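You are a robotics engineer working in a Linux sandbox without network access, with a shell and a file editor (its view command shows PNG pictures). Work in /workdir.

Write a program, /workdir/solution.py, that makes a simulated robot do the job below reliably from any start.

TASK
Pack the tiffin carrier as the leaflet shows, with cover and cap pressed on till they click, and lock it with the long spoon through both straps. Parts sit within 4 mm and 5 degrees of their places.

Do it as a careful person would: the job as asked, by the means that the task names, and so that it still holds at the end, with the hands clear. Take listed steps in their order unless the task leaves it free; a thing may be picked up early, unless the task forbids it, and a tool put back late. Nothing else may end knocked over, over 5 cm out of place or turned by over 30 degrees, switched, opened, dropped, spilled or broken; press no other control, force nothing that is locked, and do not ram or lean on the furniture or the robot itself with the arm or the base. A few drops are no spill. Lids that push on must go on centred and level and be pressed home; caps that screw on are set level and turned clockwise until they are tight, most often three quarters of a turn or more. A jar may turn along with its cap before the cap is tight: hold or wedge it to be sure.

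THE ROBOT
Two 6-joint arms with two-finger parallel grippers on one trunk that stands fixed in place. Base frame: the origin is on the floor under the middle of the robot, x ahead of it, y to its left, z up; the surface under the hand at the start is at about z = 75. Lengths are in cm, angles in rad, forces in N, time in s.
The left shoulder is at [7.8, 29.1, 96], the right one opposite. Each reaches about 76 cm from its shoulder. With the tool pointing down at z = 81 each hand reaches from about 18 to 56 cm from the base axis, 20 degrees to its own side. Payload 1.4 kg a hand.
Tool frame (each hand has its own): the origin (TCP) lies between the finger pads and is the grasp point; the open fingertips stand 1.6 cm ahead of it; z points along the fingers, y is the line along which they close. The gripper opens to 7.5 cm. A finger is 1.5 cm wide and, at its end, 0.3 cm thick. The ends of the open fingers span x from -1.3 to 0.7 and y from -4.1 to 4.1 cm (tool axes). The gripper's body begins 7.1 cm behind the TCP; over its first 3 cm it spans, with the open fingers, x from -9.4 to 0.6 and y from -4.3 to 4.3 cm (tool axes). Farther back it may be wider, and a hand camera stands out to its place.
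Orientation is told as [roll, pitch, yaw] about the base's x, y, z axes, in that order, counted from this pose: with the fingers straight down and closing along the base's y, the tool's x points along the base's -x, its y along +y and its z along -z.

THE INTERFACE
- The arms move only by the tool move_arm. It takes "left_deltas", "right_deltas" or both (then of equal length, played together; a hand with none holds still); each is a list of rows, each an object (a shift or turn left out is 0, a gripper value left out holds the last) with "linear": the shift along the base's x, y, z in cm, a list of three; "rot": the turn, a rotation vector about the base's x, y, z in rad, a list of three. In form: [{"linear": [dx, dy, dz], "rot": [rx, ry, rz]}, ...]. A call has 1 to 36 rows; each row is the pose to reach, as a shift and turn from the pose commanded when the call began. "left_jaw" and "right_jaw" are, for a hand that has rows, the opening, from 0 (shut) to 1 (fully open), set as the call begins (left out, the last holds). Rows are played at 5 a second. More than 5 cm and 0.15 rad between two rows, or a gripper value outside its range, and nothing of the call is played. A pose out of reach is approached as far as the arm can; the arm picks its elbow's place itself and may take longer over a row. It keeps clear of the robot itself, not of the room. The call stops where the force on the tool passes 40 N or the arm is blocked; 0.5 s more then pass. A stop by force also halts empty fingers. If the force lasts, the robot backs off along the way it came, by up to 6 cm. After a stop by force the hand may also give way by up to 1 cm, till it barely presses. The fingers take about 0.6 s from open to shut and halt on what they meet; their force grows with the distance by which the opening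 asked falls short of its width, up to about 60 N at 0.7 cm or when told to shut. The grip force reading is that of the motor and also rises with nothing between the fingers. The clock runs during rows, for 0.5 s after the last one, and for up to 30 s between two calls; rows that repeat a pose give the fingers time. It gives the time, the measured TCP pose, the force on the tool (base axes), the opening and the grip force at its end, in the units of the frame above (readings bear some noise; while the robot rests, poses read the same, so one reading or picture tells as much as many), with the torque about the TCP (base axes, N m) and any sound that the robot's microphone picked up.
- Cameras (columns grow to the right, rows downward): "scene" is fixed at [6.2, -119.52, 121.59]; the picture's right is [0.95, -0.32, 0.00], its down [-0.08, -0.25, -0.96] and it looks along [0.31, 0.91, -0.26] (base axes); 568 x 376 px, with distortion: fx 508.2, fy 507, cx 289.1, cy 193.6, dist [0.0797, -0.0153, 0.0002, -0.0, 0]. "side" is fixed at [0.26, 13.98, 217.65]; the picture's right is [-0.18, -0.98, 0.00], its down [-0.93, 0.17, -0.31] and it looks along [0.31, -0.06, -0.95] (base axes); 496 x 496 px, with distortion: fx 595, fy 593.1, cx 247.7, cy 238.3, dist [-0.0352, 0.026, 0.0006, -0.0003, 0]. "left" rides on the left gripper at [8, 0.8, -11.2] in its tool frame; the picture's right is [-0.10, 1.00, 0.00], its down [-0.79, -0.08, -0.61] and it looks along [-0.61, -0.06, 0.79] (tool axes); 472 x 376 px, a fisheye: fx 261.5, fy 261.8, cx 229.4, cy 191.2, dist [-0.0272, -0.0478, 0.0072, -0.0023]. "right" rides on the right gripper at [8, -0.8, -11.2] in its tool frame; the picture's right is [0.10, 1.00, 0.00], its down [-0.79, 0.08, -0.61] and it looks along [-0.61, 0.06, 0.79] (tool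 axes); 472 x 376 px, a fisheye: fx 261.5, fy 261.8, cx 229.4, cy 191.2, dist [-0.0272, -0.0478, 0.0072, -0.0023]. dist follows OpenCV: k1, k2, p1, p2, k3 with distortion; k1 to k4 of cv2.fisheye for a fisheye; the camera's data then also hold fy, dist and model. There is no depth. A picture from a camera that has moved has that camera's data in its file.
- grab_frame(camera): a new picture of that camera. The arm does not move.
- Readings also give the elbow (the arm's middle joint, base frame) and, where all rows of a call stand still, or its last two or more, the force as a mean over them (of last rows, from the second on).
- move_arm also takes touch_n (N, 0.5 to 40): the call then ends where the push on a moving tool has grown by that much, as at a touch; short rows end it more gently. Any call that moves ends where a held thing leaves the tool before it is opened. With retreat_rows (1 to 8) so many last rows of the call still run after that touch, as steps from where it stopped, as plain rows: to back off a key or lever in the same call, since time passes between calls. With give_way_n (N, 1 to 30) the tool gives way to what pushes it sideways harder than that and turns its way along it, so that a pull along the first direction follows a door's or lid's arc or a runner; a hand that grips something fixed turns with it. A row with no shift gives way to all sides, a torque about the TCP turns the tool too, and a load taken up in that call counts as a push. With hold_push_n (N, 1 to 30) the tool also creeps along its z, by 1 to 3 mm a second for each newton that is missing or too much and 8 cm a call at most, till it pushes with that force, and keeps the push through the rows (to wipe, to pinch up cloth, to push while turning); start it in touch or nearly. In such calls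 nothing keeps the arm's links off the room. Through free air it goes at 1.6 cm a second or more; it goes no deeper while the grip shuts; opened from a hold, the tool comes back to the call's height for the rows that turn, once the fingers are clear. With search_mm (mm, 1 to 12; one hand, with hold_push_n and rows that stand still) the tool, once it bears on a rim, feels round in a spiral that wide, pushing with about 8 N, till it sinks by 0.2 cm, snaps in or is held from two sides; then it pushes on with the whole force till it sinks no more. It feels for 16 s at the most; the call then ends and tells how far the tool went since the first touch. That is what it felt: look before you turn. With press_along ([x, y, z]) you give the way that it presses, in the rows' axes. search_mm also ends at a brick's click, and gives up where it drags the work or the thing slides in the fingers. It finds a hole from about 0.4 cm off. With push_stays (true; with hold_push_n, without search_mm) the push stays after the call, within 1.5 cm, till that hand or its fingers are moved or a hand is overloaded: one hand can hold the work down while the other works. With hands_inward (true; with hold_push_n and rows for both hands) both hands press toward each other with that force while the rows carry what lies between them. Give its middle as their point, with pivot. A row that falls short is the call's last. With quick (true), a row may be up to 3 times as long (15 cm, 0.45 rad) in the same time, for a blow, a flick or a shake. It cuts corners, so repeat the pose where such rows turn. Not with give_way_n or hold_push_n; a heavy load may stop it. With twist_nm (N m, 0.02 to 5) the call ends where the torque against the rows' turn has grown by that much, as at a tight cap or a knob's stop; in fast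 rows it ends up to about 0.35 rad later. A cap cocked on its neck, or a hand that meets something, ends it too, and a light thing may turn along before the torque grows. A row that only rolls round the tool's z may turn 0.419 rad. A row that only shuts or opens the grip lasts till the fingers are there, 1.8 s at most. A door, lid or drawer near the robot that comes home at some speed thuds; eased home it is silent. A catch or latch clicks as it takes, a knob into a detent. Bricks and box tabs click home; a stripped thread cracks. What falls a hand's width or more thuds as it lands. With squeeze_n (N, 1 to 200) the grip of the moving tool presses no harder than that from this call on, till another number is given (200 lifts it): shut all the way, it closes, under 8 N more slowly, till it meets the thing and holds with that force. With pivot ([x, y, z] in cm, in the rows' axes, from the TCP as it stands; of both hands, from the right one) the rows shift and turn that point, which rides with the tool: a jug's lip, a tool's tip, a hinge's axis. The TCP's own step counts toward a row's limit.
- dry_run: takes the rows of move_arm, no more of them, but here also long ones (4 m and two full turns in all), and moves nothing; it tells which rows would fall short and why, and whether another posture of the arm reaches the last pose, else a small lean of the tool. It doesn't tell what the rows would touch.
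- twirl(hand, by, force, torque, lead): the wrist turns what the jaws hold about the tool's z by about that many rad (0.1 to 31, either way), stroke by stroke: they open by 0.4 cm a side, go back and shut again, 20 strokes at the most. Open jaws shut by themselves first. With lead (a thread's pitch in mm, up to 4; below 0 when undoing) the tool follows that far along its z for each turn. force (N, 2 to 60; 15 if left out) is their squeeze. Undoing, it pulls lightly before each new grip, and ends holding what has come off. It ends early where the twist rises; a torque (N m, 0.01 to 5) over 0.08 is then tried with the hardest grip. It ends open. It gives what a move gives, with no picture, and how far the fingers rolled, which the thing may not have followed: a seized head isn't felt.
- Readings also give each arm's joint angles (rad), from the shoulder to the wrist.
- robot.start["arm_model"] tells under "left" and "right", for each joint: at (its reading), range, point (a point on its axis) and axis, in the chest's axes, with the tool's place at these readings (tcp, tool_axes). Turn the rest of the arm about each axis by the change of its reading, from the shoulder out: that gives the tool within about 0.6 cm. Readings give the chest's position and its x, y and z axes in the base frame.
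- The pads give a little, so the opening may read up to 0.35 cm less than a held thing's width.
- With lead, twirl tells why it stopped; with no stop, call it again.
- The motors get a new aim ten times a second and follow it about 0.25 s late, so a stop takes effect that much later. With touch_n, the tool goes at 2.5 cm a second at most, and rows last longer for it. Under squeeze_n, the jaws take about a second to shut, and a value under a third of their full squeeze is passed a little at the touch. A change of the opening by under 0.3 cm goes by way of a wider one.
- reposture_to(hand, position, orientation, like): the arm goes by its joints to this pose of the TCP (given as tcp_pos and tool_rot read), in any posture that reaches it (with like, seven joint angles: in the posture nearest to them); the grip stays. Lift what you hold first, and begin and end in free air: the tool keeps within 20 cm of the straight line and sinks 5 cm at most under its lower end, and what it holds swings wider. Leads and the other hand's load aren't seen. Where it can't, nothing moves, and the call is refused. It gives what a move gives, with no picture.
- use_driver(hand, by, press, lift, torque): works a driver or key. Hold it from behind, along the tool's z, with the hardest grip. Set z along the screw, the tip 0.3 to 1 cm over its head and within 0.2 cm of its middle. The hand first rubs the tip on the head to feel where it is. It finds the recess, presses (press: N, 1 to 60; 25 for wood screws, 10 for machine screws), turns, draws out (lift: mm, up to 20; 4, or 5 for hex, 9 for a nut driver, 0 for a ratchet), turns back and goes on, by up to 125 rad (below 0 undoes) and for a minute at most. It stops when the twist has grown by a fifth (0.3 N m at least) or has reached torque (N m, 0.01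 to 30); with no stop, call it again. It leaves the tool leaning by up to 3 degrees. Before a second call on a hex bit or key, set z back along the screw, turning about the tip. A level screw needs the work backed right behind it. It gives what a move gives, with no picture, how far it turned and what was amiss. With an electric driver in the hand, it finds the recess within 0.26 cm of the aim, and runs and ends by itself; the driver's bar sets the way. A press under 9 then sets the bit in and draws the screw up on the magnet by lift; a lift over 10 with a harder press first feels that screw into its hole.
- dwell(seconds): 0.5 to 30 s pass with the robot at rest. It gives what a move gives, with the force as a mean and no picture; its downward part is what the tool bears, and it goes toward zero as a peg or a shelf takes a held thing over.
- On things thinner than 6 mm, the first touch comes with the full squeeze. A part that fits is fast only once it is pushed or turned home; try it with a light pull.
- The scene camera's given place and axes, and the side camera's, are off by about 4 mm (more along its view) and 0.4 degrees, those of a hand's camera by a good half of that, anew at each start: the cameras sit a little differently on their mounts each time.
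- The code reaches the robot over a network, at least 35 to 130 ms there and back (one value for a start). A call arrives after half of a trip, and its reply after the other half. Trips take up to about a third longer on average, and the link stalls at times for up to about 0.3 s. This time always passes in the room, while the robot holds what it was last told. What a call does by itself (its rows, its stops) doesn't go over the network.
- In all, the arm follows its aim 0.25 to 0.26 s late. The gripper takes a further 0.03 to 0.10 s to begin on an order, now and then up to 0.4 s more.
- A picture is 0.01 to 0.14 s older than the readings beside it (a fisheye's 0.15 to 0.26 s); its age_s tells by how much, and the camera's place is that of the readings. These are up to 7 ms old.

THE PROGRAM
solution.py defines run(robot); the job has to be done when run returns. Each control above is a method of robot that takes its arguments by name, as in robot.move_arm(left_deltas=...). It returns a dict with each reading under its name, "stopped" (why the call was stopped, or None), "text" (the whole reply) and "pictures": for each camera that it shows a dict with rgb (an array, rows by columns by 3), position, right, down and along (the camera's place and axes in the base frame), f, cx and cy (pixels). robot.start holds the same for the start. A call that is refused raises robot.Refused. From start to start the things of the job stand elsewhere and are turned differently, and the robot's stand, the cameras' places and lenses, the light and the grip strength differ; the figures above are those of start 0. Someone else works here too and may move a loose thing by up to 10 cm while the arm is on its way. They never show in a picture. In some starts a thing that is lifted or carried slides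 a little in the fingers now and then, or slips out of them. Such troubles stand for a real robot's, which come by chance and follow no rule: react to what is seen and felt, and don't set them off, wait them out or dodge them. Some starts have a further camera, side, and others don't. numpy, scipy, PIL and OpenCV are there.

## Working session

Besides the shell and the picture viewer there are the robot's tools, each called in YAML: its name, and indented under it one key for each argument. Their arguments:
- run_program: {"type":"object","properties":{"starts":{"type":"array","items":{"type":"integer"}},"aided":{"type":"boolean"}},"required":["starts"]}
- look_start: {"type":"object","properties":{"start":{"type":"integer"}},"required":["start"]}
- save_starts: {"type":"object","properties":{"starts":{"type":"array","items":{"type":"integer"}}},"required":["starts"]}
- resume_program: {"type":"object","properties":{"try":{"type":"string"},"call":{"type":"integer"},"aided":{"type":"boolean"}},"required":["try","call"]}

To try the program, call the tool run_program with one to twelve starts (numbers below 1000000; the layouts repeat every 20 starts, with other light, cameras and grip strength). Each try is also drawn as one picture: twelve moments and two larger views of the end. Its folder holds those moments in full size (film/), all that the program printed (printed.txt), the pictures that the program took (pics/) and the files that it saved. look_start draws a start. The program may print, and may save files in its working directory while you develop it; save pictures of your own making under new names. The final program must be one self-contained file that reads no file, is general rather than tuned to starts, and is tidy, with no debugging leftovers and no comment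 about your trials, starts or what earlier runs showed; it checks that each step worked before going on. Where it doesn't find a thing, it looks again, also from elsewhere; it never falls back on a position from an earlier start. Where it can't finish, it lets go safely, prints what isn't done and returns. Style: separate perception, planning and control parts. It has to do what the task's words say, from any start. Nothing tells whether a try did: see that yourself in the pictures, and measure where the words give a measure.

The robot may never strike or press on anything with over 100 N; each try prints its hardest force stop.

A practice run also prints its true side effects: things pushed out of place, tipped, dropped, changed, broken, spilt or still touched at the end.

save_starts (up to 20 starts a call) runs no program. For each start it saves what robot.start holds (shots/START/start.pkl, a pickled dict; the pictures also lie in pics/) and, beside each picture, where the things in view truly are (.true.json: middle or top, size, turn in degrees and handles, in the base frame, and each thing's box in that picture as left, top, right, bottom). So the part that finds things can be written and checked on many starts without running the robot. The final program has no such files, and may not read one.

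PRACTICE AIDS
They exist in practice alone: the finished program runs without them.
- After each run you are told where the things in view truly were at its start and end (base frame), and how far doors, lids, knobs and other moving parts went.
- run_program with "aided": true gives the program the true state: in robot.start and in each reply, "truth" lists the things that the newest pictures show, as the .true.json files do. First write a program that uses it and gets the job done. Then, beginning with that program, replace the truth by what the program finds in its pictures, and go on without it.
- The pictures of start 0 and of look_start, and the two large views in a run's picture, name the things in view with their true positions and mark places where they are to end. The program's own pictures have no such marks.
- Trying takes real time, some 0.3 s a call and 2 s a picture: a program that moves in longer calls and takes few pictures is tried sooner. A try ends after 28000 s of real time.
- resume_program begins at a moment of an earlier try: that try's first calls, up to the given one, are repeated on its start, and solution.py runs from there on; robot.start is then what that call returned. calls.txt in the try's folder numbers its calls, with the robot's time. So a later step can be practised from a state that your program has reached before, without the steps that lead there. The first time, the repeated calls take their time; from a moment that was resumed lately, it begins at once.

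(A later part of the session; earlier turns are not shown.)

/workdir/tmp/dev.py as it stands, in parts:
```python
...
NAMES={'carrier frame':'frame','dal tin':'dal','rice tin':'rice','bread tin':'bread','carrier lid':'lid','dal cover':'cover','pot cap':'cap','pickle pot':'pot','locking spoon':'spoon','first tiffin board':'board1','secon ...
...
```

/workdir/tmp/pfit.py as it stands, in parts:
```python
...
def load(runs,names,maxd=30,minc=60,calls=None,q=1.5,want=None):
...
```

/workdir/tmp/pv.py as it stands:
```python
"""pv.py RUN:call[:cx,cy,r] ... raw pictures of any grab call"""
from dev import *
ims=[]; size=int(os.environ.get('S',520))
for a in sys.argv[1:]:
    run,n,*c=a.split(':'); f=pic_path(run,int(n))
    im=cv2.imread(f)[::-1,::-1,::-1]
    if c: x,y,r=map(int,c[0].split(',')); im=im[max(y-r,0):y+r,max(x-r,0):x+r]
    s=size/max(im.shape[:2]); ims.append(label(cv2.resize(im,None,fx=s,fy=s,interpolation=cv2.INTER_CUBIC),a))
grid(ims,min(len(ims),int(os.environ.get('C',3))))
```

```bash
cd /workdir/tmp; export OMP_NUM_THREADS=1; cat show.py; K=1 python3 show.py 030_start42 43 45 56 62 72 80 89 92 2>&1 | tail; cat ../src/g_find.py
```

```text
from dev import *
run=sys.argv[1]; ims=[]; k=float(os.environ.get('K',1.3)); cols=int(os.environ.get('C',3))
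fs=sorted(glob.glob(f'/workdir/runs/{run}/dbg/*.pkl'))
if len(sys.argv)>2: fs=[f for f in fs if int(f[-7:-4]) in map(int,sys.argv[2:])]
for f in fs:
    h,data,fits,poses,C,things,po=pickle.load(open(f,'rb')); pic=Picture(h,data)
    im=cv2.resize(np.clip(pic.raw*1.15,0,255).astype(np.uint8),None,fx=k,fy=k,interpolation=cv2.INTER_CUBIC)
    if not os.environ.get('RAW'):
      for n,(rel,pts,hits) in fits.items():
        for p,hh in zip(pic.project(apply(rel,pts)),hits): cv2.circle(im,tuple(int(v) for v in np.rint(((p+.5)*k-.5)*8)),6,(0,255,0) if hh>0.5 else (255,0,0),-1,cv2.LINE_AA,3)
    ims.append(label(im[::-1,::-1],f[-7:-4]+' '+h))
grid(ims,min(cols,len(ims)))


# ======================================================================================
# Perception 4: searching whole pictures for a thing, and testing each lead in all views.
# ======================================================================================

def edge_field(rgb, seen, blur):
    """A picture's edges as complex numbers of doubled direction."""
    log = np.log(rgb + 25)
    slope = cv2.Sobel(log, -1, 0, 1, scale=0.25) + 1j * cv2.Sobel(log, -1, 1, 0, scale=0.25)
    doubled = (slope * slope).mean(-1)
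    field = doubled / (np.abs(doubled) + 0.05 ** 2) * seen
    return (cv2.GaussianBlur(field.real, (0, 0), blur) + 1j * cv2.GaussianBlur(field.imag, (0, 0), blur)).astype(np.complex64)


class Layer:
    """A picture laid onto a level plane."""

    def __init__(self, picture, camera, z, step, nearer=0.0):
        self.picture, self.step = picture, step
        self.places = np.stack(np.meshgrid(np.arange(14, 74, step), camera[1, 3] + np.arange(-42, 42, step), [z], indexing='ij'), -1)[:, :, 0]
        self.rays = self.places - camera[:3, 3]
        pixels = picture.project((self.rays - nearer * unit(self.rays * (1, 1, 0))) @ camera[:3, :3])
        self.seen = picture.holds(pixels) & (np.linalg.norm(self.rays, axis=-1) < -3.2 * self.rays[..., 2])
        self.rgb = np.maximum(picture.sample(pixels, picture.smooth), 0)

    def edges(self, blur):
        return edge_field(self.rgb, self.seen, blur)

    def colour(self, patch):
        return (patch.likeness(self.picture.tones(self.rgb)) * self.seen).astype(np.float32)

    def uprights(self):
        """Edges that run toward the point under the camera, as those of upright things do."""
        across = -np.exp(-2j * np.arctan2(self.rays[..., 1], self.rays[..., 0]))
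        return cv2.dilate((self.edges(0.7) * across).real.astype(np.float32), np.ones((3, 3)))


def gathered(field, offsets, factors):
    """At each place, the mean of the field at some offsets (in cells) from it."""
    offsets = np.rint(offsets[:, :2]).astype(int)
    pad = np.abs(offsets).max()
    padded, (rows, columns) = np.pad(field, pad), field.shape
    total = sum(f * padded[i:i + rows, j:j + columns] for (i, j), f in zip(offsets + pad, factors))
    return total.real / len(offsets)


def leads_in(picture, camera, name, top, floor, allowed):
    """The two likeliest poses of a thing, known by its topmost part, at allowed places; in the camera's axes, each with a score."""
    shape, step = SHAPES[top], 0.6 if name in BOARDS else 0.3
    points, normals = shape.sketch
    level = floor + (seat_height(top) - seat_height(name) if top != name else 0)
    layer = Layer(picture, camera, level + points[0, 2], step)
    edges = layer.edges(1.3 if name in BOARDS else 0.7)
    patches = [patch for patch in shape.patches if patch.normals[0, 2] > 0.5]
    colours = [Layer(picture, camera, level + patch.points[0, 2], step).colour(patch) for patch in patches]

    def score_at(yaw):
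        R = turn(Z * yaw).T / step
        factors = np.exp(-2j * (np.arctan2(normals[:, 1], normals[:, 0]) + yaw)).astype(np.complex64)
        score = np.maximum(gathered(edges, points @ R, factors), 0)
        for patch, colour in zip(patches, colours):
            score *= gathered(colour, patch.points @ R, itertools.repeat(1))
        return score

    if name == 'frame':
        plate, yaws = cv2.dilate(score_at(0), np.ones((3, 3))), np.arange(0, np.pi, 0.1)
        straps = np.mean([Layer(picture, camera, TABLE + z, step).uprights() for z in np.arange(2, 14, 2.2)], 0)
        offsets = [turn(Z * yaw)[:, 0] * np.mean(STRAP_FACES) / step for yaw in yaws]
        scores = [plate * np.minimum(gathered(straps, o[None], [1]), gathered(straps, -o[None], [1])) for o in offsets]
    else:
        yaws = np.arange(0, np.pi if name in BOARDS else 2 * np.pi if name == 'spoon' else 0.01, 0.07)
        scores = [score_at(yaw) for yaw in yaws]
    best, headings, leads = np.max(scores, 0) * allowed(layer.places), np.argmax(scores, 0), []
    if name in TINS:
        best *= 0.4 + cv2.blur(Layer(picture, camera, floor + 1.2, step, TIN_RADIUS).colour(shape.patches[-1]), (3, 3))
    for _ in range(2):
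        cell = np.unravel_index(np.argmax(best), best.shape)
        place = layer.places[cell]
        leads.append((float(best[cell]), inverse(camera) @ upright((place[0], place[1], floor), yaws[headings[cell]])))
        best[np.linalg.norm(layer.places - place, axis=-1) < (15 if name in BOARDS else 3)] = 0
    return leads


def tumbled_leads(picture, camera, name, middles, attitudes):
    """The likeliest poses of a round part that has its middle at one of some places and one of some attitudes; as above."""
    shape, to_camera, leads = SHAPES[name], inverse(camera), []
    edges = edge_field(picture.rgb, 1, 1.2)
    colours = [patch.likeness(picture.tones(picture.smooth)) for patch in shape.patches]
    middles = apply(to_camera, middles)
    middles = middles[picture.holds(picture.project(middles), 12)]
    cells = np.unique(np.round(unit(middles) / 0.25), axis=0, return_inverse=True)[1].ravel()
    for group in (middles[cells == cell] for cell in np.unique(cells)):
        centre, pixels = group.mean(0), picture.project(group)
        sizes = np.linalg.norm(centre) / np.linalg.norm(group, axis=1)[:, None, None]

        def under(image, relative, points):
            at = pixels[:, None] + sizes * (picture.project(apply(relative, points)) - picture.project(centre))
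            return image[tuple(np.clip(np.rint(at[..., 1 - i]).astype(int), 0, image.shape[i] - 1) for i in (0, 1))]
        for attitude in attitudes:
            relative = pose(centre, to_camera[:3, :3] @ attitude) @ pose(-Z * HEIGHTS[name] / 2)
            eye = inverse(relative)[:3, 3]
            outline = shape.edges(eye)[::2]
            along = np.subtract(*(picture.project(apply(relative, outline.points + step * outline.along)) for step in (0.01, 0)))
            turned = -np.exp(-2j * np.arctan2(along[:, 0], along[:, 1])) * outline.weight
            score = np.maximum((under(edges, relative, outline.points) @ turned).real, 0) / (outline.weight.sum() + 8)
            facing = [patch.facing(eye) for patch in shape.patches]
            score *= np.min([under(colour, relative, patch.points[seen]).mean(1) for colour, patch, seen
                             in zip(colours, shape.patches, facing) if seen.any()], 0)
            leads.append((float(score.max()), shifted(relative, group[np.argmax(score)] - centre)))
    flip = pose(Z * HEIGHTS[name], turn(X * np.pi))
    return [(score, relative @ side) for score, relative in sorted(leads, key=lambda lead: -lead[0])[:2] for side in (np.eye(4), flip)]


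def attitudes_at(*tilts):
    """Turns that tip the upright axis by these angles, toward all sides."""
    return [turn(tilt * side) for tilt in tilts for side in ring(1, 0, max(1, round(16 * np.sin(tilt))))]


GOOD = 0.55


def agreement(fit):
    """From 0 to 1: how well a fit's edges agree with the picture and its pose with what was expected."""
    return 0.0 if fit is None else fit.share() * min(1.0, 25 / (fit.surprise + 1e-9))


def quality(fit):
    """The same, counting the colours too."""
    return 0.0 if fit is None else agreement(fit) * min(1.0, fit.likeness / 0.4)


def take_in(world, view, name, least):
    """Fits a thing where it is expected and accepts the fit if it agrees well enough."""
    fit = world.fit(view, name)
    if agreement(fit) > least:
        world.accept(view, name, fit)
    return fit


class Finder:
    MOST_LEADS = 10

    def __init__(self, world):
        self.world = world

    def find(self, name, views, near=None, dropped=False):
        """Searches the views for a thing, if need be only around a place; tells whether it was found."""
        world, best, most, explained = self.world, None, 0.15, []
        top = world.topmost(name) if name in world.local else name
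        leads = self._leads(views, leads_in, [(name, top, *ground) for ground in self._grounds(name, near)])
        if dropped and name in ROLLING:
            leads += self._leads(views, tumbled_leads, [(name, *lair) for lair in self._lairs(name, near)])
        for view, relative in leads:
            if sum(self._same(trial, name, view, relative) for trial in explained) >= 2:
                continue
            trial = world.copy()
            evidence = self._test(trial, name, top, view, relative, views)
            if evidence > 0.5:
                explained.append(trial)
            if evidence > most and (name in world.local or name != 'spoon' or trial.over_boards(spines(name, trial.pose(name)[None])).min() > 2):
                best, most = trial, evidence
        if best is not None:
            best.settle(name)
            best.assume(self.world.postures)
            self.world.adopt(best)
        return best is not None

    def _leads(self, views, search, cases):
        world, leads = self.world.copy(), []
        for view, case in itertools.product(views, cases):
            world.assume(view.postures)
            leads += [(score, view, relative) for score, relative in search(view.picture, world.camera(view.hand), *case) if score > 0.02]
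        return [lead[1:] for lead in sorted(leads, key=lambda lead: -lead[0])[:self.MOST_LEADS]]

    def in_carrier(self, name, places):
        """Whether a part at each place would be in or on the carrier, which has to be ready for it."""
        world = self.world
        ready = name in SEATS and all(world.parent.get(part) == SEATS[part][0] for part in ORDER[:ORDER.index(name)])
        reach = 8 if name == 'spoon' else 4.5 if name in ROLLING else 3
        return ready & (np.linalg.norm(places[..., :2] - world.pose('frame')[:2, 3], axis=-1) < reach)

    def _grounds(self, name, near):
        """The heights at which a thing may stand, each with a test of the places where it may."""
        floors = [0 if name in BOARDS else SPOON_REST if name == 'spoon' else BOARD / 2] + [0.75] * (name == 'spoon' and near is not None)
        grounds = [(TABLE + floor, functools.partial(self._allowed, name, near)) for floor in floors]
        if near is not None and name != 'frame' and self.in_carrier(name, self.world.pose('frame')[:3, 3]):
            seat = self.world.pose('frame')[2, 3] + seat_height(name)
            highest = STRAP_TOP - TIN_EARS[0] - seat_height(name) if name in TINS else 0 if name == 'spoon' else 2
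            grounds += [(seat + rise, functools.partial(self.in_carrier, name)) for rise in np.arange(0, highest + 1, 2)]
        return grounds

    def _lairs(self, name, near):
        """Where the middle of a part may be that lies on its side, on its head, or anyhow in the top tin; each with those attitudes."""
        world, frame = self.world, self.world.pose('frame')[:3, 3]
        places = corners(np.arange(18, 74, 0.4), np.arange(-64, 64, 0.4), (TABLE,))
        places = places[np.linalg.norm(places - frame, axis=1) > PLATE_RADIUS]
        if near is not None:
            places = places[np.linalg.norm(places[:, :2] - near[:2], axis=1) < 22]
        places[:, 2] += BOARD * (world.over_boards(places) > 0)
        lairs = [(places + Z * RADII[name], attitudes_at(np.pi / 2)), (places + Z * HEIGHTS[name] / 2, attitudes_at(np.pi))]
        inside = frame + corners(*[np.arange(-4, 4.1, 0.35)] * 2, seat_height('bread') + np.arange(1.0, 5.1, 0.6))
        if self.in_carrier(name, frame):
            lairs.append((inside[self.in_carrier(name, inside)], attitudes_at(*np.arange(1, 9) * np.pi / 8)))
        return lairs

    def _allowed(self, name, near, places):
        world = self.world
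        allowed = np.ones(places.shape[:-1], bool)
        for other in world.local:
            if (other in BOARDS) == (name in BOARDS) and other not in ('spoon', name) and world.parent[other] is None and near is None:
                allowed &= np.linalg.norm(places[..., :2] - world.pose(other)[:2, 3], axis=-1) > RADII.get(other, 15)
        if name in BOARDS:
            return allowed
        if near is not None:
            return (np.linalg.norm(places[..., :2] - near[:2], axis=-1) < 20) & (world.beyond_boards(places) < 7)
        return allowed & (world.over_boards(places) > 2 if name == 'spoon' and name not in world.local else world.beyond_boards(places) < 4.5)

    @staticmethod
    def _same(trial, name, view, relative):
        trial.assume(view.postures)
        apart = trial.camera(view.hand) @ relative - trial.pose(name)
        return np.linalg.norm(apart[:2, 3]) < 3.5 and np.linalg.norm(apart[:3, 2]) < 0.5

    def _test(self, trial, name, top, view, relative, views):
        """Takes a lead for true and sums up how much the views speak for or against it."""
        trial.assume(view.postures)
        place = trial.camera(view.hand) @ relative
        trial.put(name, place, self._doubt(trial, name, place))
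        trial.tell(view.hand, name, inverse(trial.pose(view.hand)) @ place, (0.9, 0.9, 1.5, 1, 1, 0.15))
        if name in EARED or name == 'frame':
            self._turn_to_ears(trial, name, view)
        evidence = 0.0
        for other in sorted(views, key=lambda v: np.linalg.norm(v.picture.given[:3, 3] - place[:3, 3]) * (v is not view)):
            trial.assume(other.postures)
            for part in dict.fromkeys((top, name)):
                fit = trial.fit(other, part)
                if quality(fit) > GOOD:
                    trial.accept(other, part, fit)
                elif other is view and part == top:
                    return 0.0
                if fit is not None:
                    evidence += (quality(fit) - (0.72 if name == 'spoon' else 0.48)) * min(2 if name in ROLLING else 1, fit.scan.weight.sum() / 40)
        return evidence

    @staticmethod
    def _doubt(world, name, place):
        rest = world.rest_pose(name, place)
        if tilt_of(place) > 0.2:
            return spread_of(10, 10, 0.25, 0.001)
        if name in BOARDS:
            return spread_of(10, 0.02, 0.001, 1)
        if name == 'spoon':
            return spread_of(10, 0.05, 0.005, 1) if abs(place[2, 3] - TABLE - SPOON_REST) < 0.1 else spread_of(10, 0.5, 0.08, 1)
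        level = rest is not None and abs(rest[2, 3] - place[2, 3]) < 0.6
        return spread_of(10, 0.5 if place[2, 3] < TABLE + 1 else 0.9, 0.02 if level else 0.2, 0.001 if name in ROUND else 1)

    @staticmethod
    def _turn_to_ears(trial, name, view):
        fit = trial.fit(view, name)
        if fit is None:
            return
        hidden, spread = trial.hider(view.hand, name), spread_of(0.1, 0.1, 0.015, 0.12)
        fits = [fit_shape(view.picture, SHAPES[name], fit.relative @ upright((0, 0, 0), yaw), spread, hidden)
                for yaw in np.arange(12) * np.pi / 12]
        best = max(filter(None, fits), key=lambda f: f.share() + f.share(EARS), default=fit)
        trial.turn_about(name, yaw_of(inverse(trial.pose(name)) @ trial.camera(view.hand) @ best.relative))
```

```bash
cd /workdir/tmp; export OMP_NUM_THREADS=1; K=1.35 C=2 python3 show.py 030_start42 43 45 72 92 2>&1 | tail
```

```text
(no output)
```

View /workdir/tmp/a.jpg

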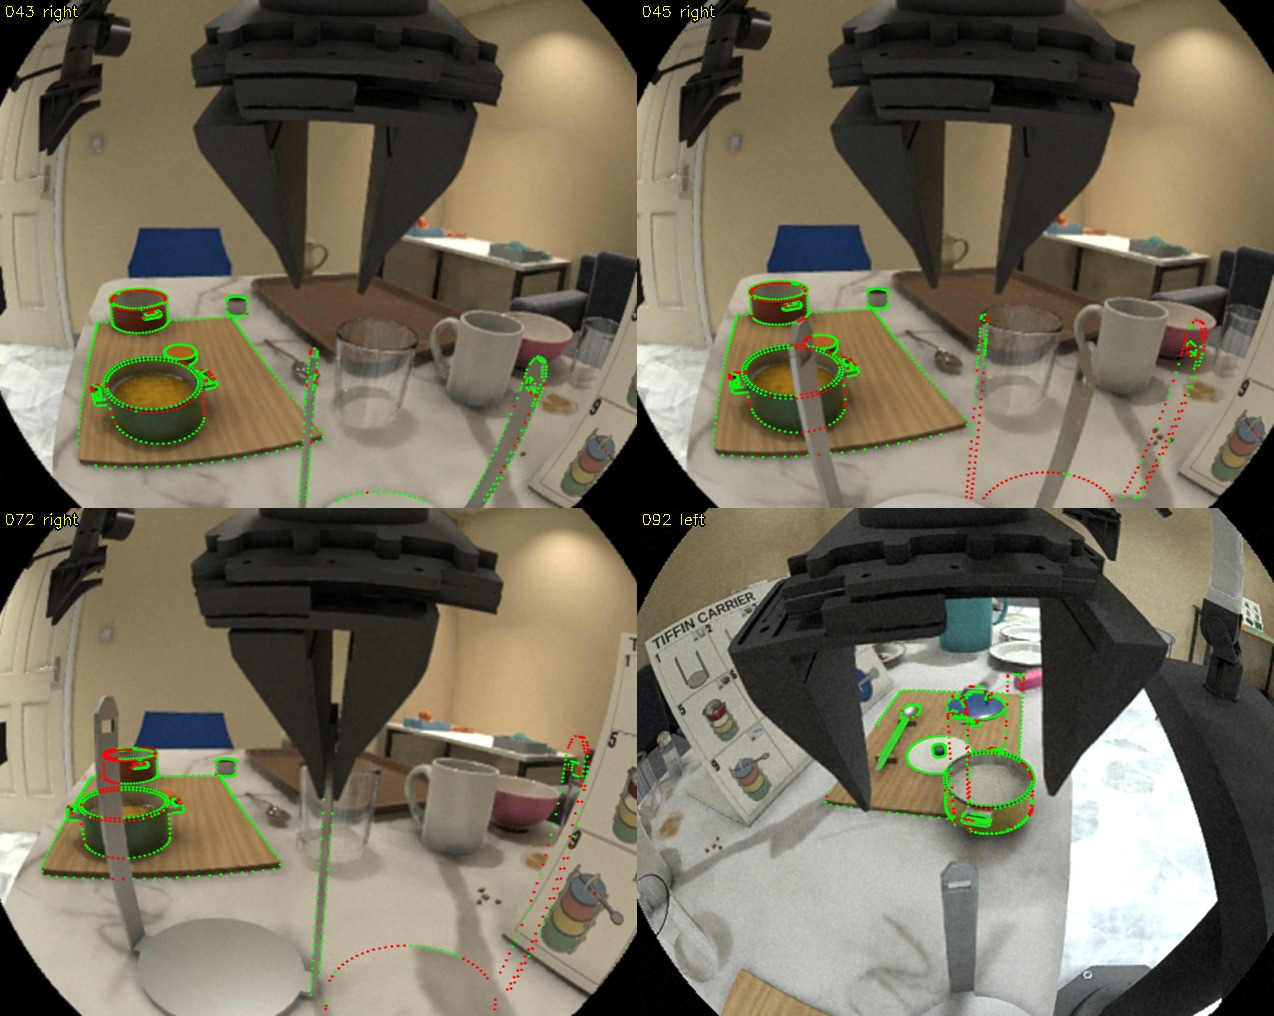

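```bash
cd /workdir; grep -v '^\[ck' runs/030_start49/calls.log | awk '/== seated lid/{f=1} f' | cut -c1-190 | head -60; echo; grep -E '^(==|!!|       (cap|pot))|stopped' runs/030_start51/calls.log | cut -c1-200 | awk '/pick pot/{f=1} f' | head -70
```

```text
== seated lid [ 0.05  0.04 12.35] 0.002 [ 0.    0.   12.45]
== pick spoon right 6.9 final
359 move r 18 {'right_jaw': 0.6693333333333332} [57.2, -29.29, 91.59] [-2.0, 0.3, 0.2] 5.02  
360 move r 18 {'right_jaw': 0.6693333333333332} [62.39, -46.24, 84.35] [-0.2, 0.0, 0.0] 5.02  
361 look r  spoon 0.94/57/2 board2 0.96/49/2
362 move r 9  [62.38, -46.36, 80.03] [0.1, 0.5, 0.9] 5.02  
363 look r  spoon 0.94/83/2 board2 0.96/44/2
364 move r 6  [61.93, -46.58, 79.09] [0.1, 0.2, 0.3] 5.02  
365 move r 6  [62.06, -46.49, 79.65] [0.1, 0.5, 0.7] 5.02  
366 move r 6  [62.48, -46.46, 79.81] [-0.9, -0.6, 0.3] 5.02  
367 move r 6  [62.43, -46.42, 79.83] [-0.1, 1.1, 0.3] 5.02  
368 move r 6  [62.25, -46.39, 79.73] [0.2, 0.5, 0.6] 5.02  
369 move r 6  [62.42, -46.58, 79.38] [0.1, -0.6, -0.1] 5.02  
370 move r 8  [62.13, -46.61, 77.94] [-1.6, 0.6, 2.3] 5.02  
371 move r 4 {'right_jaw': 0.0} [62.13, -46.65, 77.85] [-0.8, 0.2, 1.8] 3.1  
372 move r 9  [61.97, -46.55, 79.59] [-0.9, 0.6, -0.6] 3.07  
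373 look r  spoon 0.95/79/2 board2 0.95/38/4
   held [-0.16 -0.    0.15 -0.04 -0.   -0.02]
!! TROUBLE no clear way for the right hand
374 move r 4 {'right_jaw': 0.0} [61.99, -46.53, 79.68] [0.2, 0.0, -1.3] 3.07  
375 move l 4 {'left_jaw': 0.6773333333333333} [23.87, 45.72, 103.41] [0.0, 0.7, 0.0] 5.08  
!! TROUBLE no way to go on was found
376 move r 4 {'right_jaw': 0.0} [62.02, -46.54, 79.73] [0.0, -0.2, -0.7] 3.07  
377 move l 4 {'left_jaw': 0.6773333333333333} [23.87, 45.72, 103.41] [-0.4, 0.7, 0.3] 5.08  
!! TROUBLE no clear way for the right hand
378 move r 4 {'right_jaw': 0.0} [62.04, -46.54, 79.76] [-0.4, -0.1, -1.1] 3.07  
379 move l 4 {'left_jaw': 0.6773333333333333} [23.87, 45.72, 103.41] [0.2, -0.3, -0.6] 5.08  
!! TROUBLE no way to go on was found
380 move r 4 {'right_jaw': 0.0} [62.09, -46.57, 79.8] [-1.2, -0.4, -0.7] 3.07  
381 move l 4 {'left_jaw': 0.6773333333333333} [23.87, 45.72, 103.41] [-0.2, 0.5, 0.7] 5.08  
!! TROUBLE no clear way for the right hand
382 move r 4 {'right_jaw': 0.0} [62.11, -46.58, 79.85] [0.3, 0.6, -0.5] 3.04  
383 move l 4 {'left_jaw': 0.6773333333333333} [23.87, 45.72, 103.41] [0.4, -0.6, 0.8] 5.08  
!! TROUBLE no way to go on was found
384 move r 4 {'right_jaw': 0.0} [62.13, -46.57, 79.9] [-0.8, 1.5, -0.9] 3.04  
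385 move l 4 {'left_jaw': 0.6773333333333333} [23.86, 45.72, 103.42] [0.4, 0.5, 0.5] 5.08  
!! TROUBLE no clear way for the right hand
386 move r 4 {'right_jaw': 0.0} [62.14, -46.59, 79.95] [0.1, -0.3, -0.4] 3.04  
387 move l 4 {'left_jaw': 0.6773333333333333} [23.86, 45.72, 103.42] [0.7, -0.2, 0.1] 5.08  
!! TROUBLE no way to go on was found
388 move r 4 {'right_jaw': 0.0} [62.15, -46.6, 79.99] [-0.5, 0.1, -1.0] 3.04  
389 move l 4 {'left_jaw': 0.6773333333333333} [23.86, 45.72, 103.42] [-0.7, 0.5, 0.2] 5.08  
!! TROUBLE no clear way for the right hand
390 move r 4 {'right_jaw': 0.0} [62.18, -46.61, 80.02] [0.8, 0.5, -0.4] 3.04  
391 move l 4 {'left_jaw': 0.6773333333333333} [23.86, 45.72, 103.42] [0.0, 0.5, -0.3] 5.08  
!! TROUBLE no way to go on was found
392 move r 4 {'right_jaw': 0.0} [62.18, -46.61, 80.07] [0.0, 0.0, -0.6] 3.04  
393 move l 4 {'left_jaw': 0.6773333333333333} [23.86, 45.72, 103.42] [-0.1, -0.6, -0.2] 5.08  
!! TROUBLE no clear way for the right hand
394 move r 4 {'right_jaw': 0.0} [62.19, -46.62, 80.11] [0.7, 0.7, -1.9] 3.04  
395 move l 4 {'left_jaw': 0.6773333333333333} [23.86, 45.72, 103.42] [0.2, -0.6, 0.6] 5.08  
!! TROUBLE no way to go on was found
396 move r 4 {'right_jaw': 0.0} [62.22, -46.63, 80.14] [0.4, 0.3, -0.9] 3.04  
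397 move l 4 {'left_jaw': 0.6773333333333333} [23.86, 45.71, 103.42] [-0.2, 0.3, -0.6] 5.08  
!! TROUBLE no clear way for the right hand
Traceback (most recent call last):
  File "/workdir/tmp/_all.py", line 2571, in run
    self.persist(self.pack, self.todo[0])
    ~~~~~~~~~~~~^^^^^^^^^^^^^^^^^^^^^^^^^
  File "/workdir/tmp/_all.py", line 2588, in persist

== pick pot left 1.5 final
279 move l 11  [31.3, 24.26, 81.19] [0.6, 0.8, -0.2] 0.0 [0.33 0.25 2.25 0.74 2.   1.68] ['stopped in row 11 (left hand): the held thing left the tool; the commanded pose is now the measured one', 'st
!! TROUBLE stopped in row 11 (left hand): the held thing left the tool; the commanded pose is now the measured one
== find pot True (array([31.35, 23.58, 75.8 ]), array([-0.,  0.,  1.]))
== pick pot left 1.5 final
       pot [-0.05 -0.09  7.79 -1.07 -0.06  0.38] sd [0.05 0.07 0.05 0.89 0.95 4.83] 
       pot [-0.31  0.01  4.34  0.16  0.29 -0.12] sd [0.04 0.05 0.04 0.67 0.71 4.83] 
       pot [ 0.08 -0.1   1.07  0.19  0.01  0.02] sd [0.03 0.04 0.04 0.56 0.6  4.82] 
       pot [ 0.   -0.11  0.92 -0.38  1.58  2.8 ] sd [0.03 0.04 0.03 0.5  0.53 4.82] 
       pot [ 0.05 -0.03  1.04  1.22  0.82 -5.3 ] sd [0.02 0.03 0.03 0.45 0.48 4.82] 
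       pot [-0.01  0.02  0.99  1.6   1.21 -5.47] sd [0.02 0.03 0.03 0.41 0.44 4.82] 
       pot [-0.02 -0.11 -0.07  0.28  0.42 -0.54] sd [0.04 0.05 0.04 0.76 0.8  4.93] 
       pot [-0.05 -0.14 -0.05 -0.26 -0.15 -0.06] sd [0.04 0.06 0.05 0.82 0.86 5.03] 
== seated pot [ 0.07 -0.01  0.38] 0.004 [-0.1  0.   8.8]
== pick cap left -0.1 ('odd', 2.0, 4.2, array([-0.,  0., -1.]))
341 move l 19  [49.37, 34.29, 86.76] [0.8, 0.3, 0.2] 0.0 [-0.17  0.84  1.09  1.26  1.62  1.02] ['stopped in row 15 (left hand): the held thing left the tool; the commanded pose is now the measured one
!! TROUBLE stopped in row 15 (left hand): the held thing left the tool; the commanded pose is now the measured one
== find cap True (array([50.13, 42.97, 74.92]), array([0., 0., 1.]))
== pick cap left 5.6 final
       cap [ 0.13 -0.29  5.89 -0.87 -3.5   0.02] sd [0.11 0.06 0.05 1.11 1.04 7.09] 
       cap [ 0.25 -0.01  3.66 -0.07 -1.52 -0.33] sd [0.09 0.04 0.05 0.88 0.89 7.09] 
       cap [ 0.07 -0.03  1.11 -0.15 -0.38 -0.82] sd [0.09 0.04 0.05 0.87 0.88 7.09] 
       cap [ 0.02  0.08  1.   -0.07  0.09  0.25] sd [0.09 0.04 0.05 0.87 0.88 7.09] 
       cap [ 0.01  0.07  0.88 -0.44  0.04  1.08] sd [0.09 0.04 0.05 0.87 0.88 7.09] 
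       cap [ 0.    0.05  1.21  0.77 -0.63 -0.07] sd [0.09 0.04 0.05 0.87 0.88 7.09] 
       cap [ 0.31  0.24  0.57  1.11 -1.79  0.33] sd [0.1  0.06 0.06 1.34 1.35 7.16] 
       cap [-0.08  0.01  1.03  0.08  0.27  0.02] sd [0.1  0.06 0.06 1.33 1.34 7.16] 
       cap [-0.16 -0.19  1.18 -0.28  0.29 -0.79] sd [0.1  0.06 0.06 1.33 1.34 7.16] 
       cap [-0.18 -0.17  1.27 -0.96  0.61  0.48] sd [0.1  0.06 0.06 1.33 1.33 7.16] 
       cap [-0.15 -0.29  1.19  0.08  0.37 -2.95] sd [0.1  0.06 0.06 1.33 1.33 7.16] 
       cap [ 0.31 -0.04  0.59  0.34 -2.31 -0.38] sd [0.11 0.08 0.08 1.67 1.68 7.23] 
       cap [-0.15 -0.18  1.1   0.1  -0.35 -0.7 ] sd [0.11 0.08 0.08 1.67 1.67 7.23] 
       cap [-0.23 -0.17  1.09 -0.2   0.26 -0.17] sd [0.11 0.08 0.08 1.66 1.67 7.23] 
       cap [-0.31 -0.1   1.17  0.8   0.54 -0.9 ] sd [0.11 0.08 0.08 1.66 1.67 7.23] 
       cap [ 0.26  0.03  0.58  0.79 -2.01 -0.61] sd [0.12 0.09 0.09 1.95 1.95 7.3 ] 
       cap [-0.23 -0.01  1.07  0.1   0.28  0.56] sd [0.12 0.09 0.09 1.94 1.95 7.3 ] 
       cap [-0.3  -0.15  1.1  -0.29  0.51  0.12] sd [0.12 0.09 0.09 1.94 1.95 7.3 ] 
       cap [ 0.1   0.12  0.58  1.22 -1.96  0.21] sd [0.13 0.1  0.1  2.19 2.19 7.37] 
       cap [-0.4  -0.24  1.07 -0.01 -0.08  0.21] sd [0.13 0.1  0.1  2.18 2.19 7.37] 
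       cap [-0.3  -0.25  1.03  0.08  0.52 -0.42] sd [0.13 0.1  0.1  2.18 2.19 7.36] 
       cap [ 0.33 -0.05  0.57  0.89 -2.43 -0.54] sd [0.13 0.11 0.11 2.41 2.41 7.43] 
       cap [-0.27 -0.32  1.13 -0.52 -0.09 -0.02] sd [0.14 0.11 0.11 2.4  2.41 7.43] 
       cap [-0.27 -0.18  1.07 -0.71  0.71  1.53] sd [0.13 0.11 0.11 2.4  2.41 7.43] 
       cap [-0.19 -0.21  1.06 -0.91  0.79  0.9 ] sd [0.13 0.11 0.11 2.4  2.4  7.43] 
       cap [-0.29 -0.24  1.19 -0.98  1.08  1.31] sd [0.13 0.11 0.11 2.4  2.4  7.43] 
       cap [ 0.43 -0.01  0.58  0.99 -2.46 -0.67] sd [0.14 0.12 0.11 2.61 2.61 7.5 ] 
!! TROUBLE the cap does not go in
       cap [-0.04  0.18  5.73 -0.58 -0.4  -0.  ] sd [0.12 0.05 0.06 1.09 1.06 7.69] 
       cap [ 0.12  0.27  3.68 -0.21 -0.93  0.51] sd [0.09 0.04 0.05 0.85 0.88 7.68] 
       cap [ 0.02  0.07  1.08 -0.27 -0.18  0.07] sd [0.09 0.03 0.05 0.85 0.87 7.68] 
       cap [ 0.04 -0.03  1.05 -0.76  0.05  0.71] sd [0.09 0.03 0.05 0.84 0.87 7.68] 
       cap [ 0.55  0.25  0.56  0.9  -1.97  0.12] sd [0.1  0.07 0.06 1.32 1.34 7.75] 
       cap [-0.6  -0.43  0.58 -0.65  0.98 -0.23] sd [0.1  0.07 0.06 1.31 1.33 7.75] 
       cap [-0.27 -0.2   1.01  0.91 -0.54 -0.42] sd [0.1  0.06 0.06 1.31 1.33 7.75] 
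       cap [ 0.14 -0.03  0.55  1.35 -2.22  0.05] sd [0.11 0.08 0.08 1.66 1.67 7.81] 
       cap [-0.26  0.05  1.03  0.52  0.1   0.02] sd [0.11 0.08 0.08 1.65 1.66 7.81] 
       cap [-0.23 -0.15  1.07 -1.72  0.07  0.39] sd [0.11 0.08 0.08 1.65 1.66 7.81] 
       cap [-0.2  -0.12  1.22  0.06 -0.22 -2.52] sd [0.11 0.08 0.08 1.65 1.66 7.81] 
       cap [-0.34 -0.21  1.    0.07  0.41 -3.22] sd [0.11 0.08 0.08 1.65 1.66 7.81] 
       cap [ 0.22  0.13  0.56  0.95 -1.77 -0.19] sd [0.12 0.09 0.09 1.94 1.95 7.88] 
       cap [-0.17 -0.2   1.32  0.21 -0.46 -0.03] sd [0.12 0.09 0.09 1.93 1.94 7.87] 
       cap [-0.23 -0.33  1.18  0.63  0.74 -0.41] sd [0.12 0.09 0.09 1.93 1.94 7.87] 
       cap [-0.18 -0.36  1.13  0.79  0.8  -1.67] sd [0.12 0.09 0.09 1.93 1.94 7.87] 
       cap [-0.18 -0.3   1.13 -0.11  0.97  0.94] sd [0.12 0.09 0.09 1.93 1.94 7.87] 
       cap [ 0.36 -0.19  0.54  0.62 -2.51 -0.58] sd [0.13 0.1  0.1  2.18 2.19 7.94] 
       cap [-0.36 -0.01  1.    0.23  0.4   0.13] sd [0.13 0.1  0.1  2.17 2.18 7.94] 
       cap [-0.29 -0.01  1.21 -0.22  0.37  0.34] sd [0.13 0.1  0.1  2.17 2.18 7.94] 
       cap [-0.18 -0.1   1.22 -1.02 -0.44 -0.19] sd [0.13 0.1  0.1  2.17 2.18 7.94] 
       cap [-0.21 -0.14  1.04 -0.77 -0.08 -1.28] sd [0.13 0.1  0.1  2.17 2.18 7.94] 
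       cap [ 0.19  0.2   0.55  0.85 -2.28 -0.4 ] sd [0.14 0.11 0.11 2.4  2.41 8.  ] 
```

```bash
cd /workdir; grep -v '^\[ck' runs/030_start51/calls.log | awk '/seated pot/{f=1} f' | cut -c1-150 | head -75; grep -E 'TROUBLE|find' runs/030_start51/calls.log | head -3 | cut -c1-200; cat tmp/zoom.py
```

```text
== seated pot [ 0.07 -0.01  0.38] 0.004 [-0.1  0.   8.8]
== pick cap left -0.1 ('odd', 2.0, 4.2, array([-0.,  0., -1.]))
331 move l 25 {'left_jaw': 0.8266666666666667} [44.82, 47.94, 83.24] [0.2, -0.1, 0.5] 6.18  
332 look l  cap 0.94/74/1 board2 0.84/31/1
333 move l 8  [44.74, 47.97, 79.33] [-0.2, 0.6, 1.3] 6.18  
334 look l  cap 0.94/74/0 board2 0.82/27/0
335 move l 7  [44.65, 48.11, 77.78] [0.0, -0.2, 0.1] 6.18  
336 move l 8  [44.57, 48.12, 76.7] [-0.2, 0.7, 3.7] 6.18  
337 move l 4 {'left_jaw': 0.0} [44.77, 48.19, 76.72] [-0.3, -0.3, 0.3] 4.08  
338 move l 9  [44.83, 48.24, 79.07] [0.3, -0.4, -0.3] 4.08  
339 look l  cap 0.95/53/0 board2 0.88/28/0
   held [ 0.03 -0.13  0.3  -0.   -0.02  0.  ]
341 move l 19  [49.37, 34.29, 86.76] [0.8, 0.3, 0.2] 0.0 [-0.17  0.84  1.09  1.26  1.62  1.02] ['stopped in row 15 (left hand): the held thing left th
!! TROUBLE stopped in row 15 (left hand): the held thing left the tool; the commanded pose is now the measured one
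342 repo l 0 {'hand': 'left', 'position': [49.37, 34.29, 86.76], 'orientation': [0.057, -0.021, 1.187], 'like': [-0.168, 0.838, 0.0, 1.086, 1.257, 1.6
343 move l 4 {'left_jaw': 0.0} [49.36, 34.28, 86.76] [-0.5, -0.1, -0.4] 0.0  
344 move l 4 {'left_jaw': 0.2} [49.36, 34.27, 86.76] [-0.2, 0.5, -0.6] 1.51  
345 move r 4 {'right_jaw': 0.2} [23.62, -47.56, 103.94] [-0.4, 0.0, 0.2] 1.49  
347 move l 28  [46.38, 33.09, 88.25] [-1.9, 0.4, 0.0] 1.51  
348 look l  board2 0.94/45/1
350 move l 26  [48.43, 34.22, 88.8] [-1.2, 0.0, -0.3] 1.51  
351 look l  board1 0.97/75/0 board2 0.95/52/4 dal 0.72/136/1 rice 0.87/123/3 bread 0.83/168/3 pot 0.94/44/0 frame 0.92/225/3 spoon 0.92/59/1
== find cap True (array([50.13, 42.97, 74.92]), array([0., 0., 1.]))
351 look l  cap 0.93/69/3 board1 0.97/75/1 board2 0.95/52/2 dal 0.74/135/1 rice 0.86/123/2 bread 0.84/169/2 pot 0.95/44/0 frame 0.92/226/2 spoon 0.93/
== pick cap left 5.6 final
353 move l 21 {'left_jaw': 0.8266666666666667} [40.81, 36.54, 85.56] [0.4, 0.1, 0.2] 6.18  
354 move l 21 {'left_jaw': 0.8266666666666667} [48.66, 42.45, 81.9] [-0.4, -0.7, -0.6] 6.18  
355 look l  cap 0.91/73/1 board2 0.93/25/0
356 move l 10  [48.53, 42.94, 77.61] [0.8, -0.3, 0.5] 6.18  
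357 look l  cap 0.80/74/1 board2 0.84/28/0
358 move l 6  [48.39, 42.73, 77.28] [0.5, -0.1, 1.0] 6.18  
359 move l 6  [48.39, 42.68, 77.23] [0.4, 0.2, 0.7] 6.18  
360 move l 6  [48.34, 42.74, 77.31] [0.0, -1.1, -0.7] 6.18  
361 move l 6  [48.56, 42.62, 77.43] [-1.3, -0.2, 0.0] 6.18  
362 move l 6  [48.63, 42.63, 77.18] [-0.3, 0.8, 0.5] 6.18  
363 move l 8  [48.42, 42.53, 76.13] [0.2, -0.2, 0.4] 6.18  
364 move l 4 {'left_jaw': 0.0} [48.44, 42.55, 76.12] [-1.0, -0.2, 1.4] 4.0  
365 move l 10  [48.43, 42.47, 78.47] [-0.1, 0.7, -0.5] 4.0  
366 look l  cap 0.92/53/1 board2 0.91/28/0
   held [ 0.07  0.02 -0.03  0.    0.03  0.01]
368 move l 29  [39.1, 1.62, 92.99] [0.5, -0.8, -0.2] 4.0  
369 look l  cap 0.89/53/2 bread 0.89/213/5 frame 0.97/86/3 pot 0.93/49/2 board1 0.97/63/2 lid 0.87/194/1 rice 0.76/36/1 spoon 0.76/27/1
       cap [ 0.13 -0.29  5.89 -0.87 -3.5   0.02] sd [0.11 0.06 0.05 1.11 1.04 7.09] 
370 move l 9  [39.41, 1.67, 90.79] [-0.1, 0.1, -0.1] 4.0  
371 look l  cap 0.91/54/2 bread 0.82/182/4 frame 0.89/71/3 board1 0.96/54/1 lid 0.91/186/0 rice 0.88/61/1
       cap [ 0.25 -0.01  3.66 -0.07 -1.52 -0.33] sd [0.09 0.04 0.05 0.88 0.89 7.09] 
372 move l 11  [39.37, 1.86, 88.27] [-0.1, -0.9, -0.2] 4.0  
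373 look l  bread 0.80/152/6 frame 0.91/119/4 board1 0.92/46/2 lid 0.89/159/0 dal 0.73/53/2 rice 0.92/109/1
       cap [ 0.07 -0.03  1.11 -0.15 -0.38 -0.82] sd [0.09 0.04 0.05 0.87 0.88 7.09] 
374 move l 6  [39.32, 2.09, 87.93] [-0.8, 0.4, 0.5] 4.0  
375 move l 6  [39.41, 1.91, 88.19] [-0.4, -0.1, -0.3] 4.0  
376 look l  bread 0.80/156/1 frame 0.91/119/2 board1 0.93/46/1 lid 0.85/160/1 dal 0.74/51/2 rice 0.94/108/0
       cap [ 0.02  0.08  1.   -0.07  0.09  0.25] sd [0.09 0.04 0.05 0.87 0.88 7.09] 
377 move l 6  [39.22, 1.93, 88.14] [-0.5, 0.4, 0.8] 4.0  
378 move l 6  [39.29, 1.93, 88.19] [-1.0, 0.4, -0.4] 4.0  
379 move l 6  [39.36, 1.88, 88.05] [0.3, 0.3, 0.5] 4.0  
380 look l  bread 0.77/151/1 frame 0.92/120/2 board1 0.93/46/1 lid 0.89/161/1 dal 0.75/52/3 rice 0.91/108/0
       cap [ 0.01  0.07  0.88 -0.44  0.04  1.08] sd [0.09 0.04 0.05 0.87 0.88 7.09] 
381 move l 6  [39.29, 1.93, 88.11] [-1.0, -0.4, 1.1] 4.0  
382 move l 6  [39.33, 1.86, 88.33] [-0.9, 0.3, 0.6] 4.0  
383 look l  bread 0.80/153/1 frame 0.93/118/2 board1 0.94/46/1 lid 0.89/161/0 dal 0.73/50/3 rice 0.95/107/0
       cap [ 0.    0.05  1.21  0.77 -0.63 -0.07] sd [0.09 0.04 0.05 0.87 0.88 7.09] 
384 move l 11  [39.62, 1.68, 87.63] [-0.1, 0.2, 3.0] 4.0  
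385 look l  bread 0.74/153/3 frame 0.91/111/2 board1 0.94/45/2 lid 0.92/155/0 dal 0.72/53/2 rice 0.92/108/0
       cap [ 0.31  0.24  0.57  1.11 -1.79  0.33] sd [0.1  0.06 0.06 1.34 1.35 7.16] 
386 move l 8  [39.28, 1.88, 88.22] [-0.2, 0.0, -0.3] 4.0  
387 look l  bread 0.79/154/1 frame 0.94/121/2 board1 0.94/46/1 lid 0.91/161/0 dal 0.75/53/2 rice 0.94/108/0
       cap [-0.08  0.01  1.03  0.08  0.27  0.02] sd [0.1  0.06 0.06 1.33 1.34 7.16] 
388 move l 6  [39.08, 1.9, 88.35] [0.2, 0.4, 0.1] 4.0  
389 look l  bread 0.80/154/1 frame 0.94/120/3 board1 0.94/47/0 lid 0.93/163/0 dal 0.76/50/2 rice 0.92/107/1
       cap [-0.16 -0.19  1.18 -0.28  0.29 -0.79] sd [0.1  0.06 0.06 1.33 1.34 7.16] 
390 move l 6  [38.99, 2.13, 88.06] [-0.2, 0.5, 0.1] 4.0  
391 move l 6  [38.98, 1.95, 88.33] [-0.2, -0.2, 0.0] 4.0  
392 move l 6  [39.16, 1.9, 88.56] [-0.2, -0.5, 0.5] 4.0  
393 move l 6  [39.04, 2.11, 88.29] [0.0, 0.4, -0.5] 4.0  
== find spoon True (array([ 44.9 , -21.62,  77.19]), array([-0.,  0.,  1.]))
!! TROUBLE stopped in row 8 (left hand): the held thing left the tool; the commanded pose is now the measured one
== find rice True (array([ 29.  , -13.22,  75.84]), array([-0.,  0.,  1.]))
from dev import *
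ims=[]; size=int(os.environ.get('S',620))
for a in sys.argv[1:]:
    run,n,name=a.split(':'); h,data,fits,poses,C,things,po=pickle.load(open(f'/workdir/runs/{run}/dbg/%03d.pkl'%int(n),'rb')); pic=Picture(h,data)
    names=name.split(','); px={m:pic.project(apply(fits[m][0],fits[m][1])) for m in names if m in fits}
    A=px[names[0]] if names[0] in px else pic.project(apply(inverse(C)@poses[names[0]],cloud_of(names[0])))
    c=(A.min(0)+A.max(0))/2; r=(A.max(0)-A.min(0)).max()/2*float(os.environ.get('Z',1))+8; k=size/2/r
    M=np.array([[-k,0,size/2+k*c[0]],[0,-k,size/2+k*c[1]]])
    im=cv2.warpAffine((np.clip(pic.raw/255*1.1,0,1)**0.8*255).astype(np.uint8),M,(size,size),flags=cv2.INTER_CUBIC)
    if not os.environ.get('RAW'):
      for m in px:
        for p,hh in zip(px[m]@M[:,:2].T+M[:,2],fits[m][2]): cv2.circle(im,tuple(int(v) for v in np.rint(p*8)),9,(0,255,0) if hh>0.5 else (255,0,0),-1,cv2.LINE_AA,3)
    ims.append(label(im,a))
grid(ims,min(len(ims),int(os.environ.get('C',3))))
```

```bash
cd /workdir/tmp; export OMP_NUM_THREADS=1; R=030_start51; S=420 C=3 python3 pv.py $R:332 $R:357 $R:366 $R:371 $R:383 $R:385; cat > w1.py <<'E'
from dev import *
import harness
run=sys.argv[1]
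for n in sys.argv[2:]:
    h,data,fits,poses,C,things,po=pickle.load(open(f'/workdir/runs/{run}/dbg/%03d.pkl'%int(n),'rb'))
    print(n,'tool z',poses[h][:3,2],'y',poses[h][:3,1],poses[h][:3,3],'cam',C[:3,3])
    for t in things:
        if t['name'] in ('pot cap','pickle pot','carrier frame','bread tin'): print('   ',t['name'],t['centre'],t.get('tilt'),t['yaw'], poses[NAMES[t['name']]][:3,3])
E
python3 w1.py $R 332 366 383 385
```

```text
332 tool z [ 0.01  0.01 -1.  ] y [-1.   -0.02 -0.01] [44.77 48.5  83.08] cam [44.02 40.58 94.37]
    carrier frame [39.6, -0.2, 82.6] 0 -67.0 [39.73 -0.21 75.06]
    bread tin [39.6, -0.1, 85.4] 0 112.0 [39.6  -0.12 83.48]
    pickle pot [39.5, -0.2, 85.1] 0 -145.0 [39.61 -0.19 83.87]
    pot cap [44.5, 48.4, 75.9] 12 -156.0 [44.71 48.48 75.44]
366 tool z [ 0.68  0.   -0.73] y [0.   1.   0.01] [48.6  42.93 79.35] cam [35.14 43.77 82.32]
    carrier frame [39.6, -0.2, 82.6] 0 -67.0 [39.9  -0.21 75.04]
    bread tin [39.6, -0.1, 85.4] 0 112.0 [39.77 -0.12 83.46]
    pickle pot [39.5, -0.2, 85.1] 0 -145.0 [39.76 -0.19 83.86]
    pot cap [49.3, 42.8, 77.8] 180 -164.0 [50.01 42.97 77.27]
383 tool z [ 0.26 -0.62 -0.74] y [0.93 0.37 0.01] [39.24  1.37 89.06] cam [34.93 14.11 92.11]
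    carrier frame [39.6, -0.2, 82.6] 0 -67.0 [39.88 -0.06 75.02]
    bread tin [39.6, -0.1, 85.4] 0 112.0 [39.79  0.03 83.46]
    pickle pot [39.5, -0.2, 85.1] 0 -145.0 [39.76 -0.05 83.87]
    pot cap [39.4, 0.2, 87.5] 180 128.0 [39.82 -0.04 86.98]
385 tool z [ 0.27 -0.63 -0.73] y [0.93 0.38 0.01] [39.52  1.15 88.4 ] cam [35.13 13.91 91.31]
    carrier frame [39.6, -0.2, 82.6] 0 -67.0 [39.88 -0.07 75.02]
    bread tin [39.6, -0.1, 85.4] 0 112.0 [39.8   0.02 83.45]
    pickle pot [39.5, -0.2, 85.1] 0 -145.0 [39.77 -0.06 83.87]
    pot cap [39.7, -0.1, 86.9] 180 128.0 [40.12 -0.26 86.34]
```

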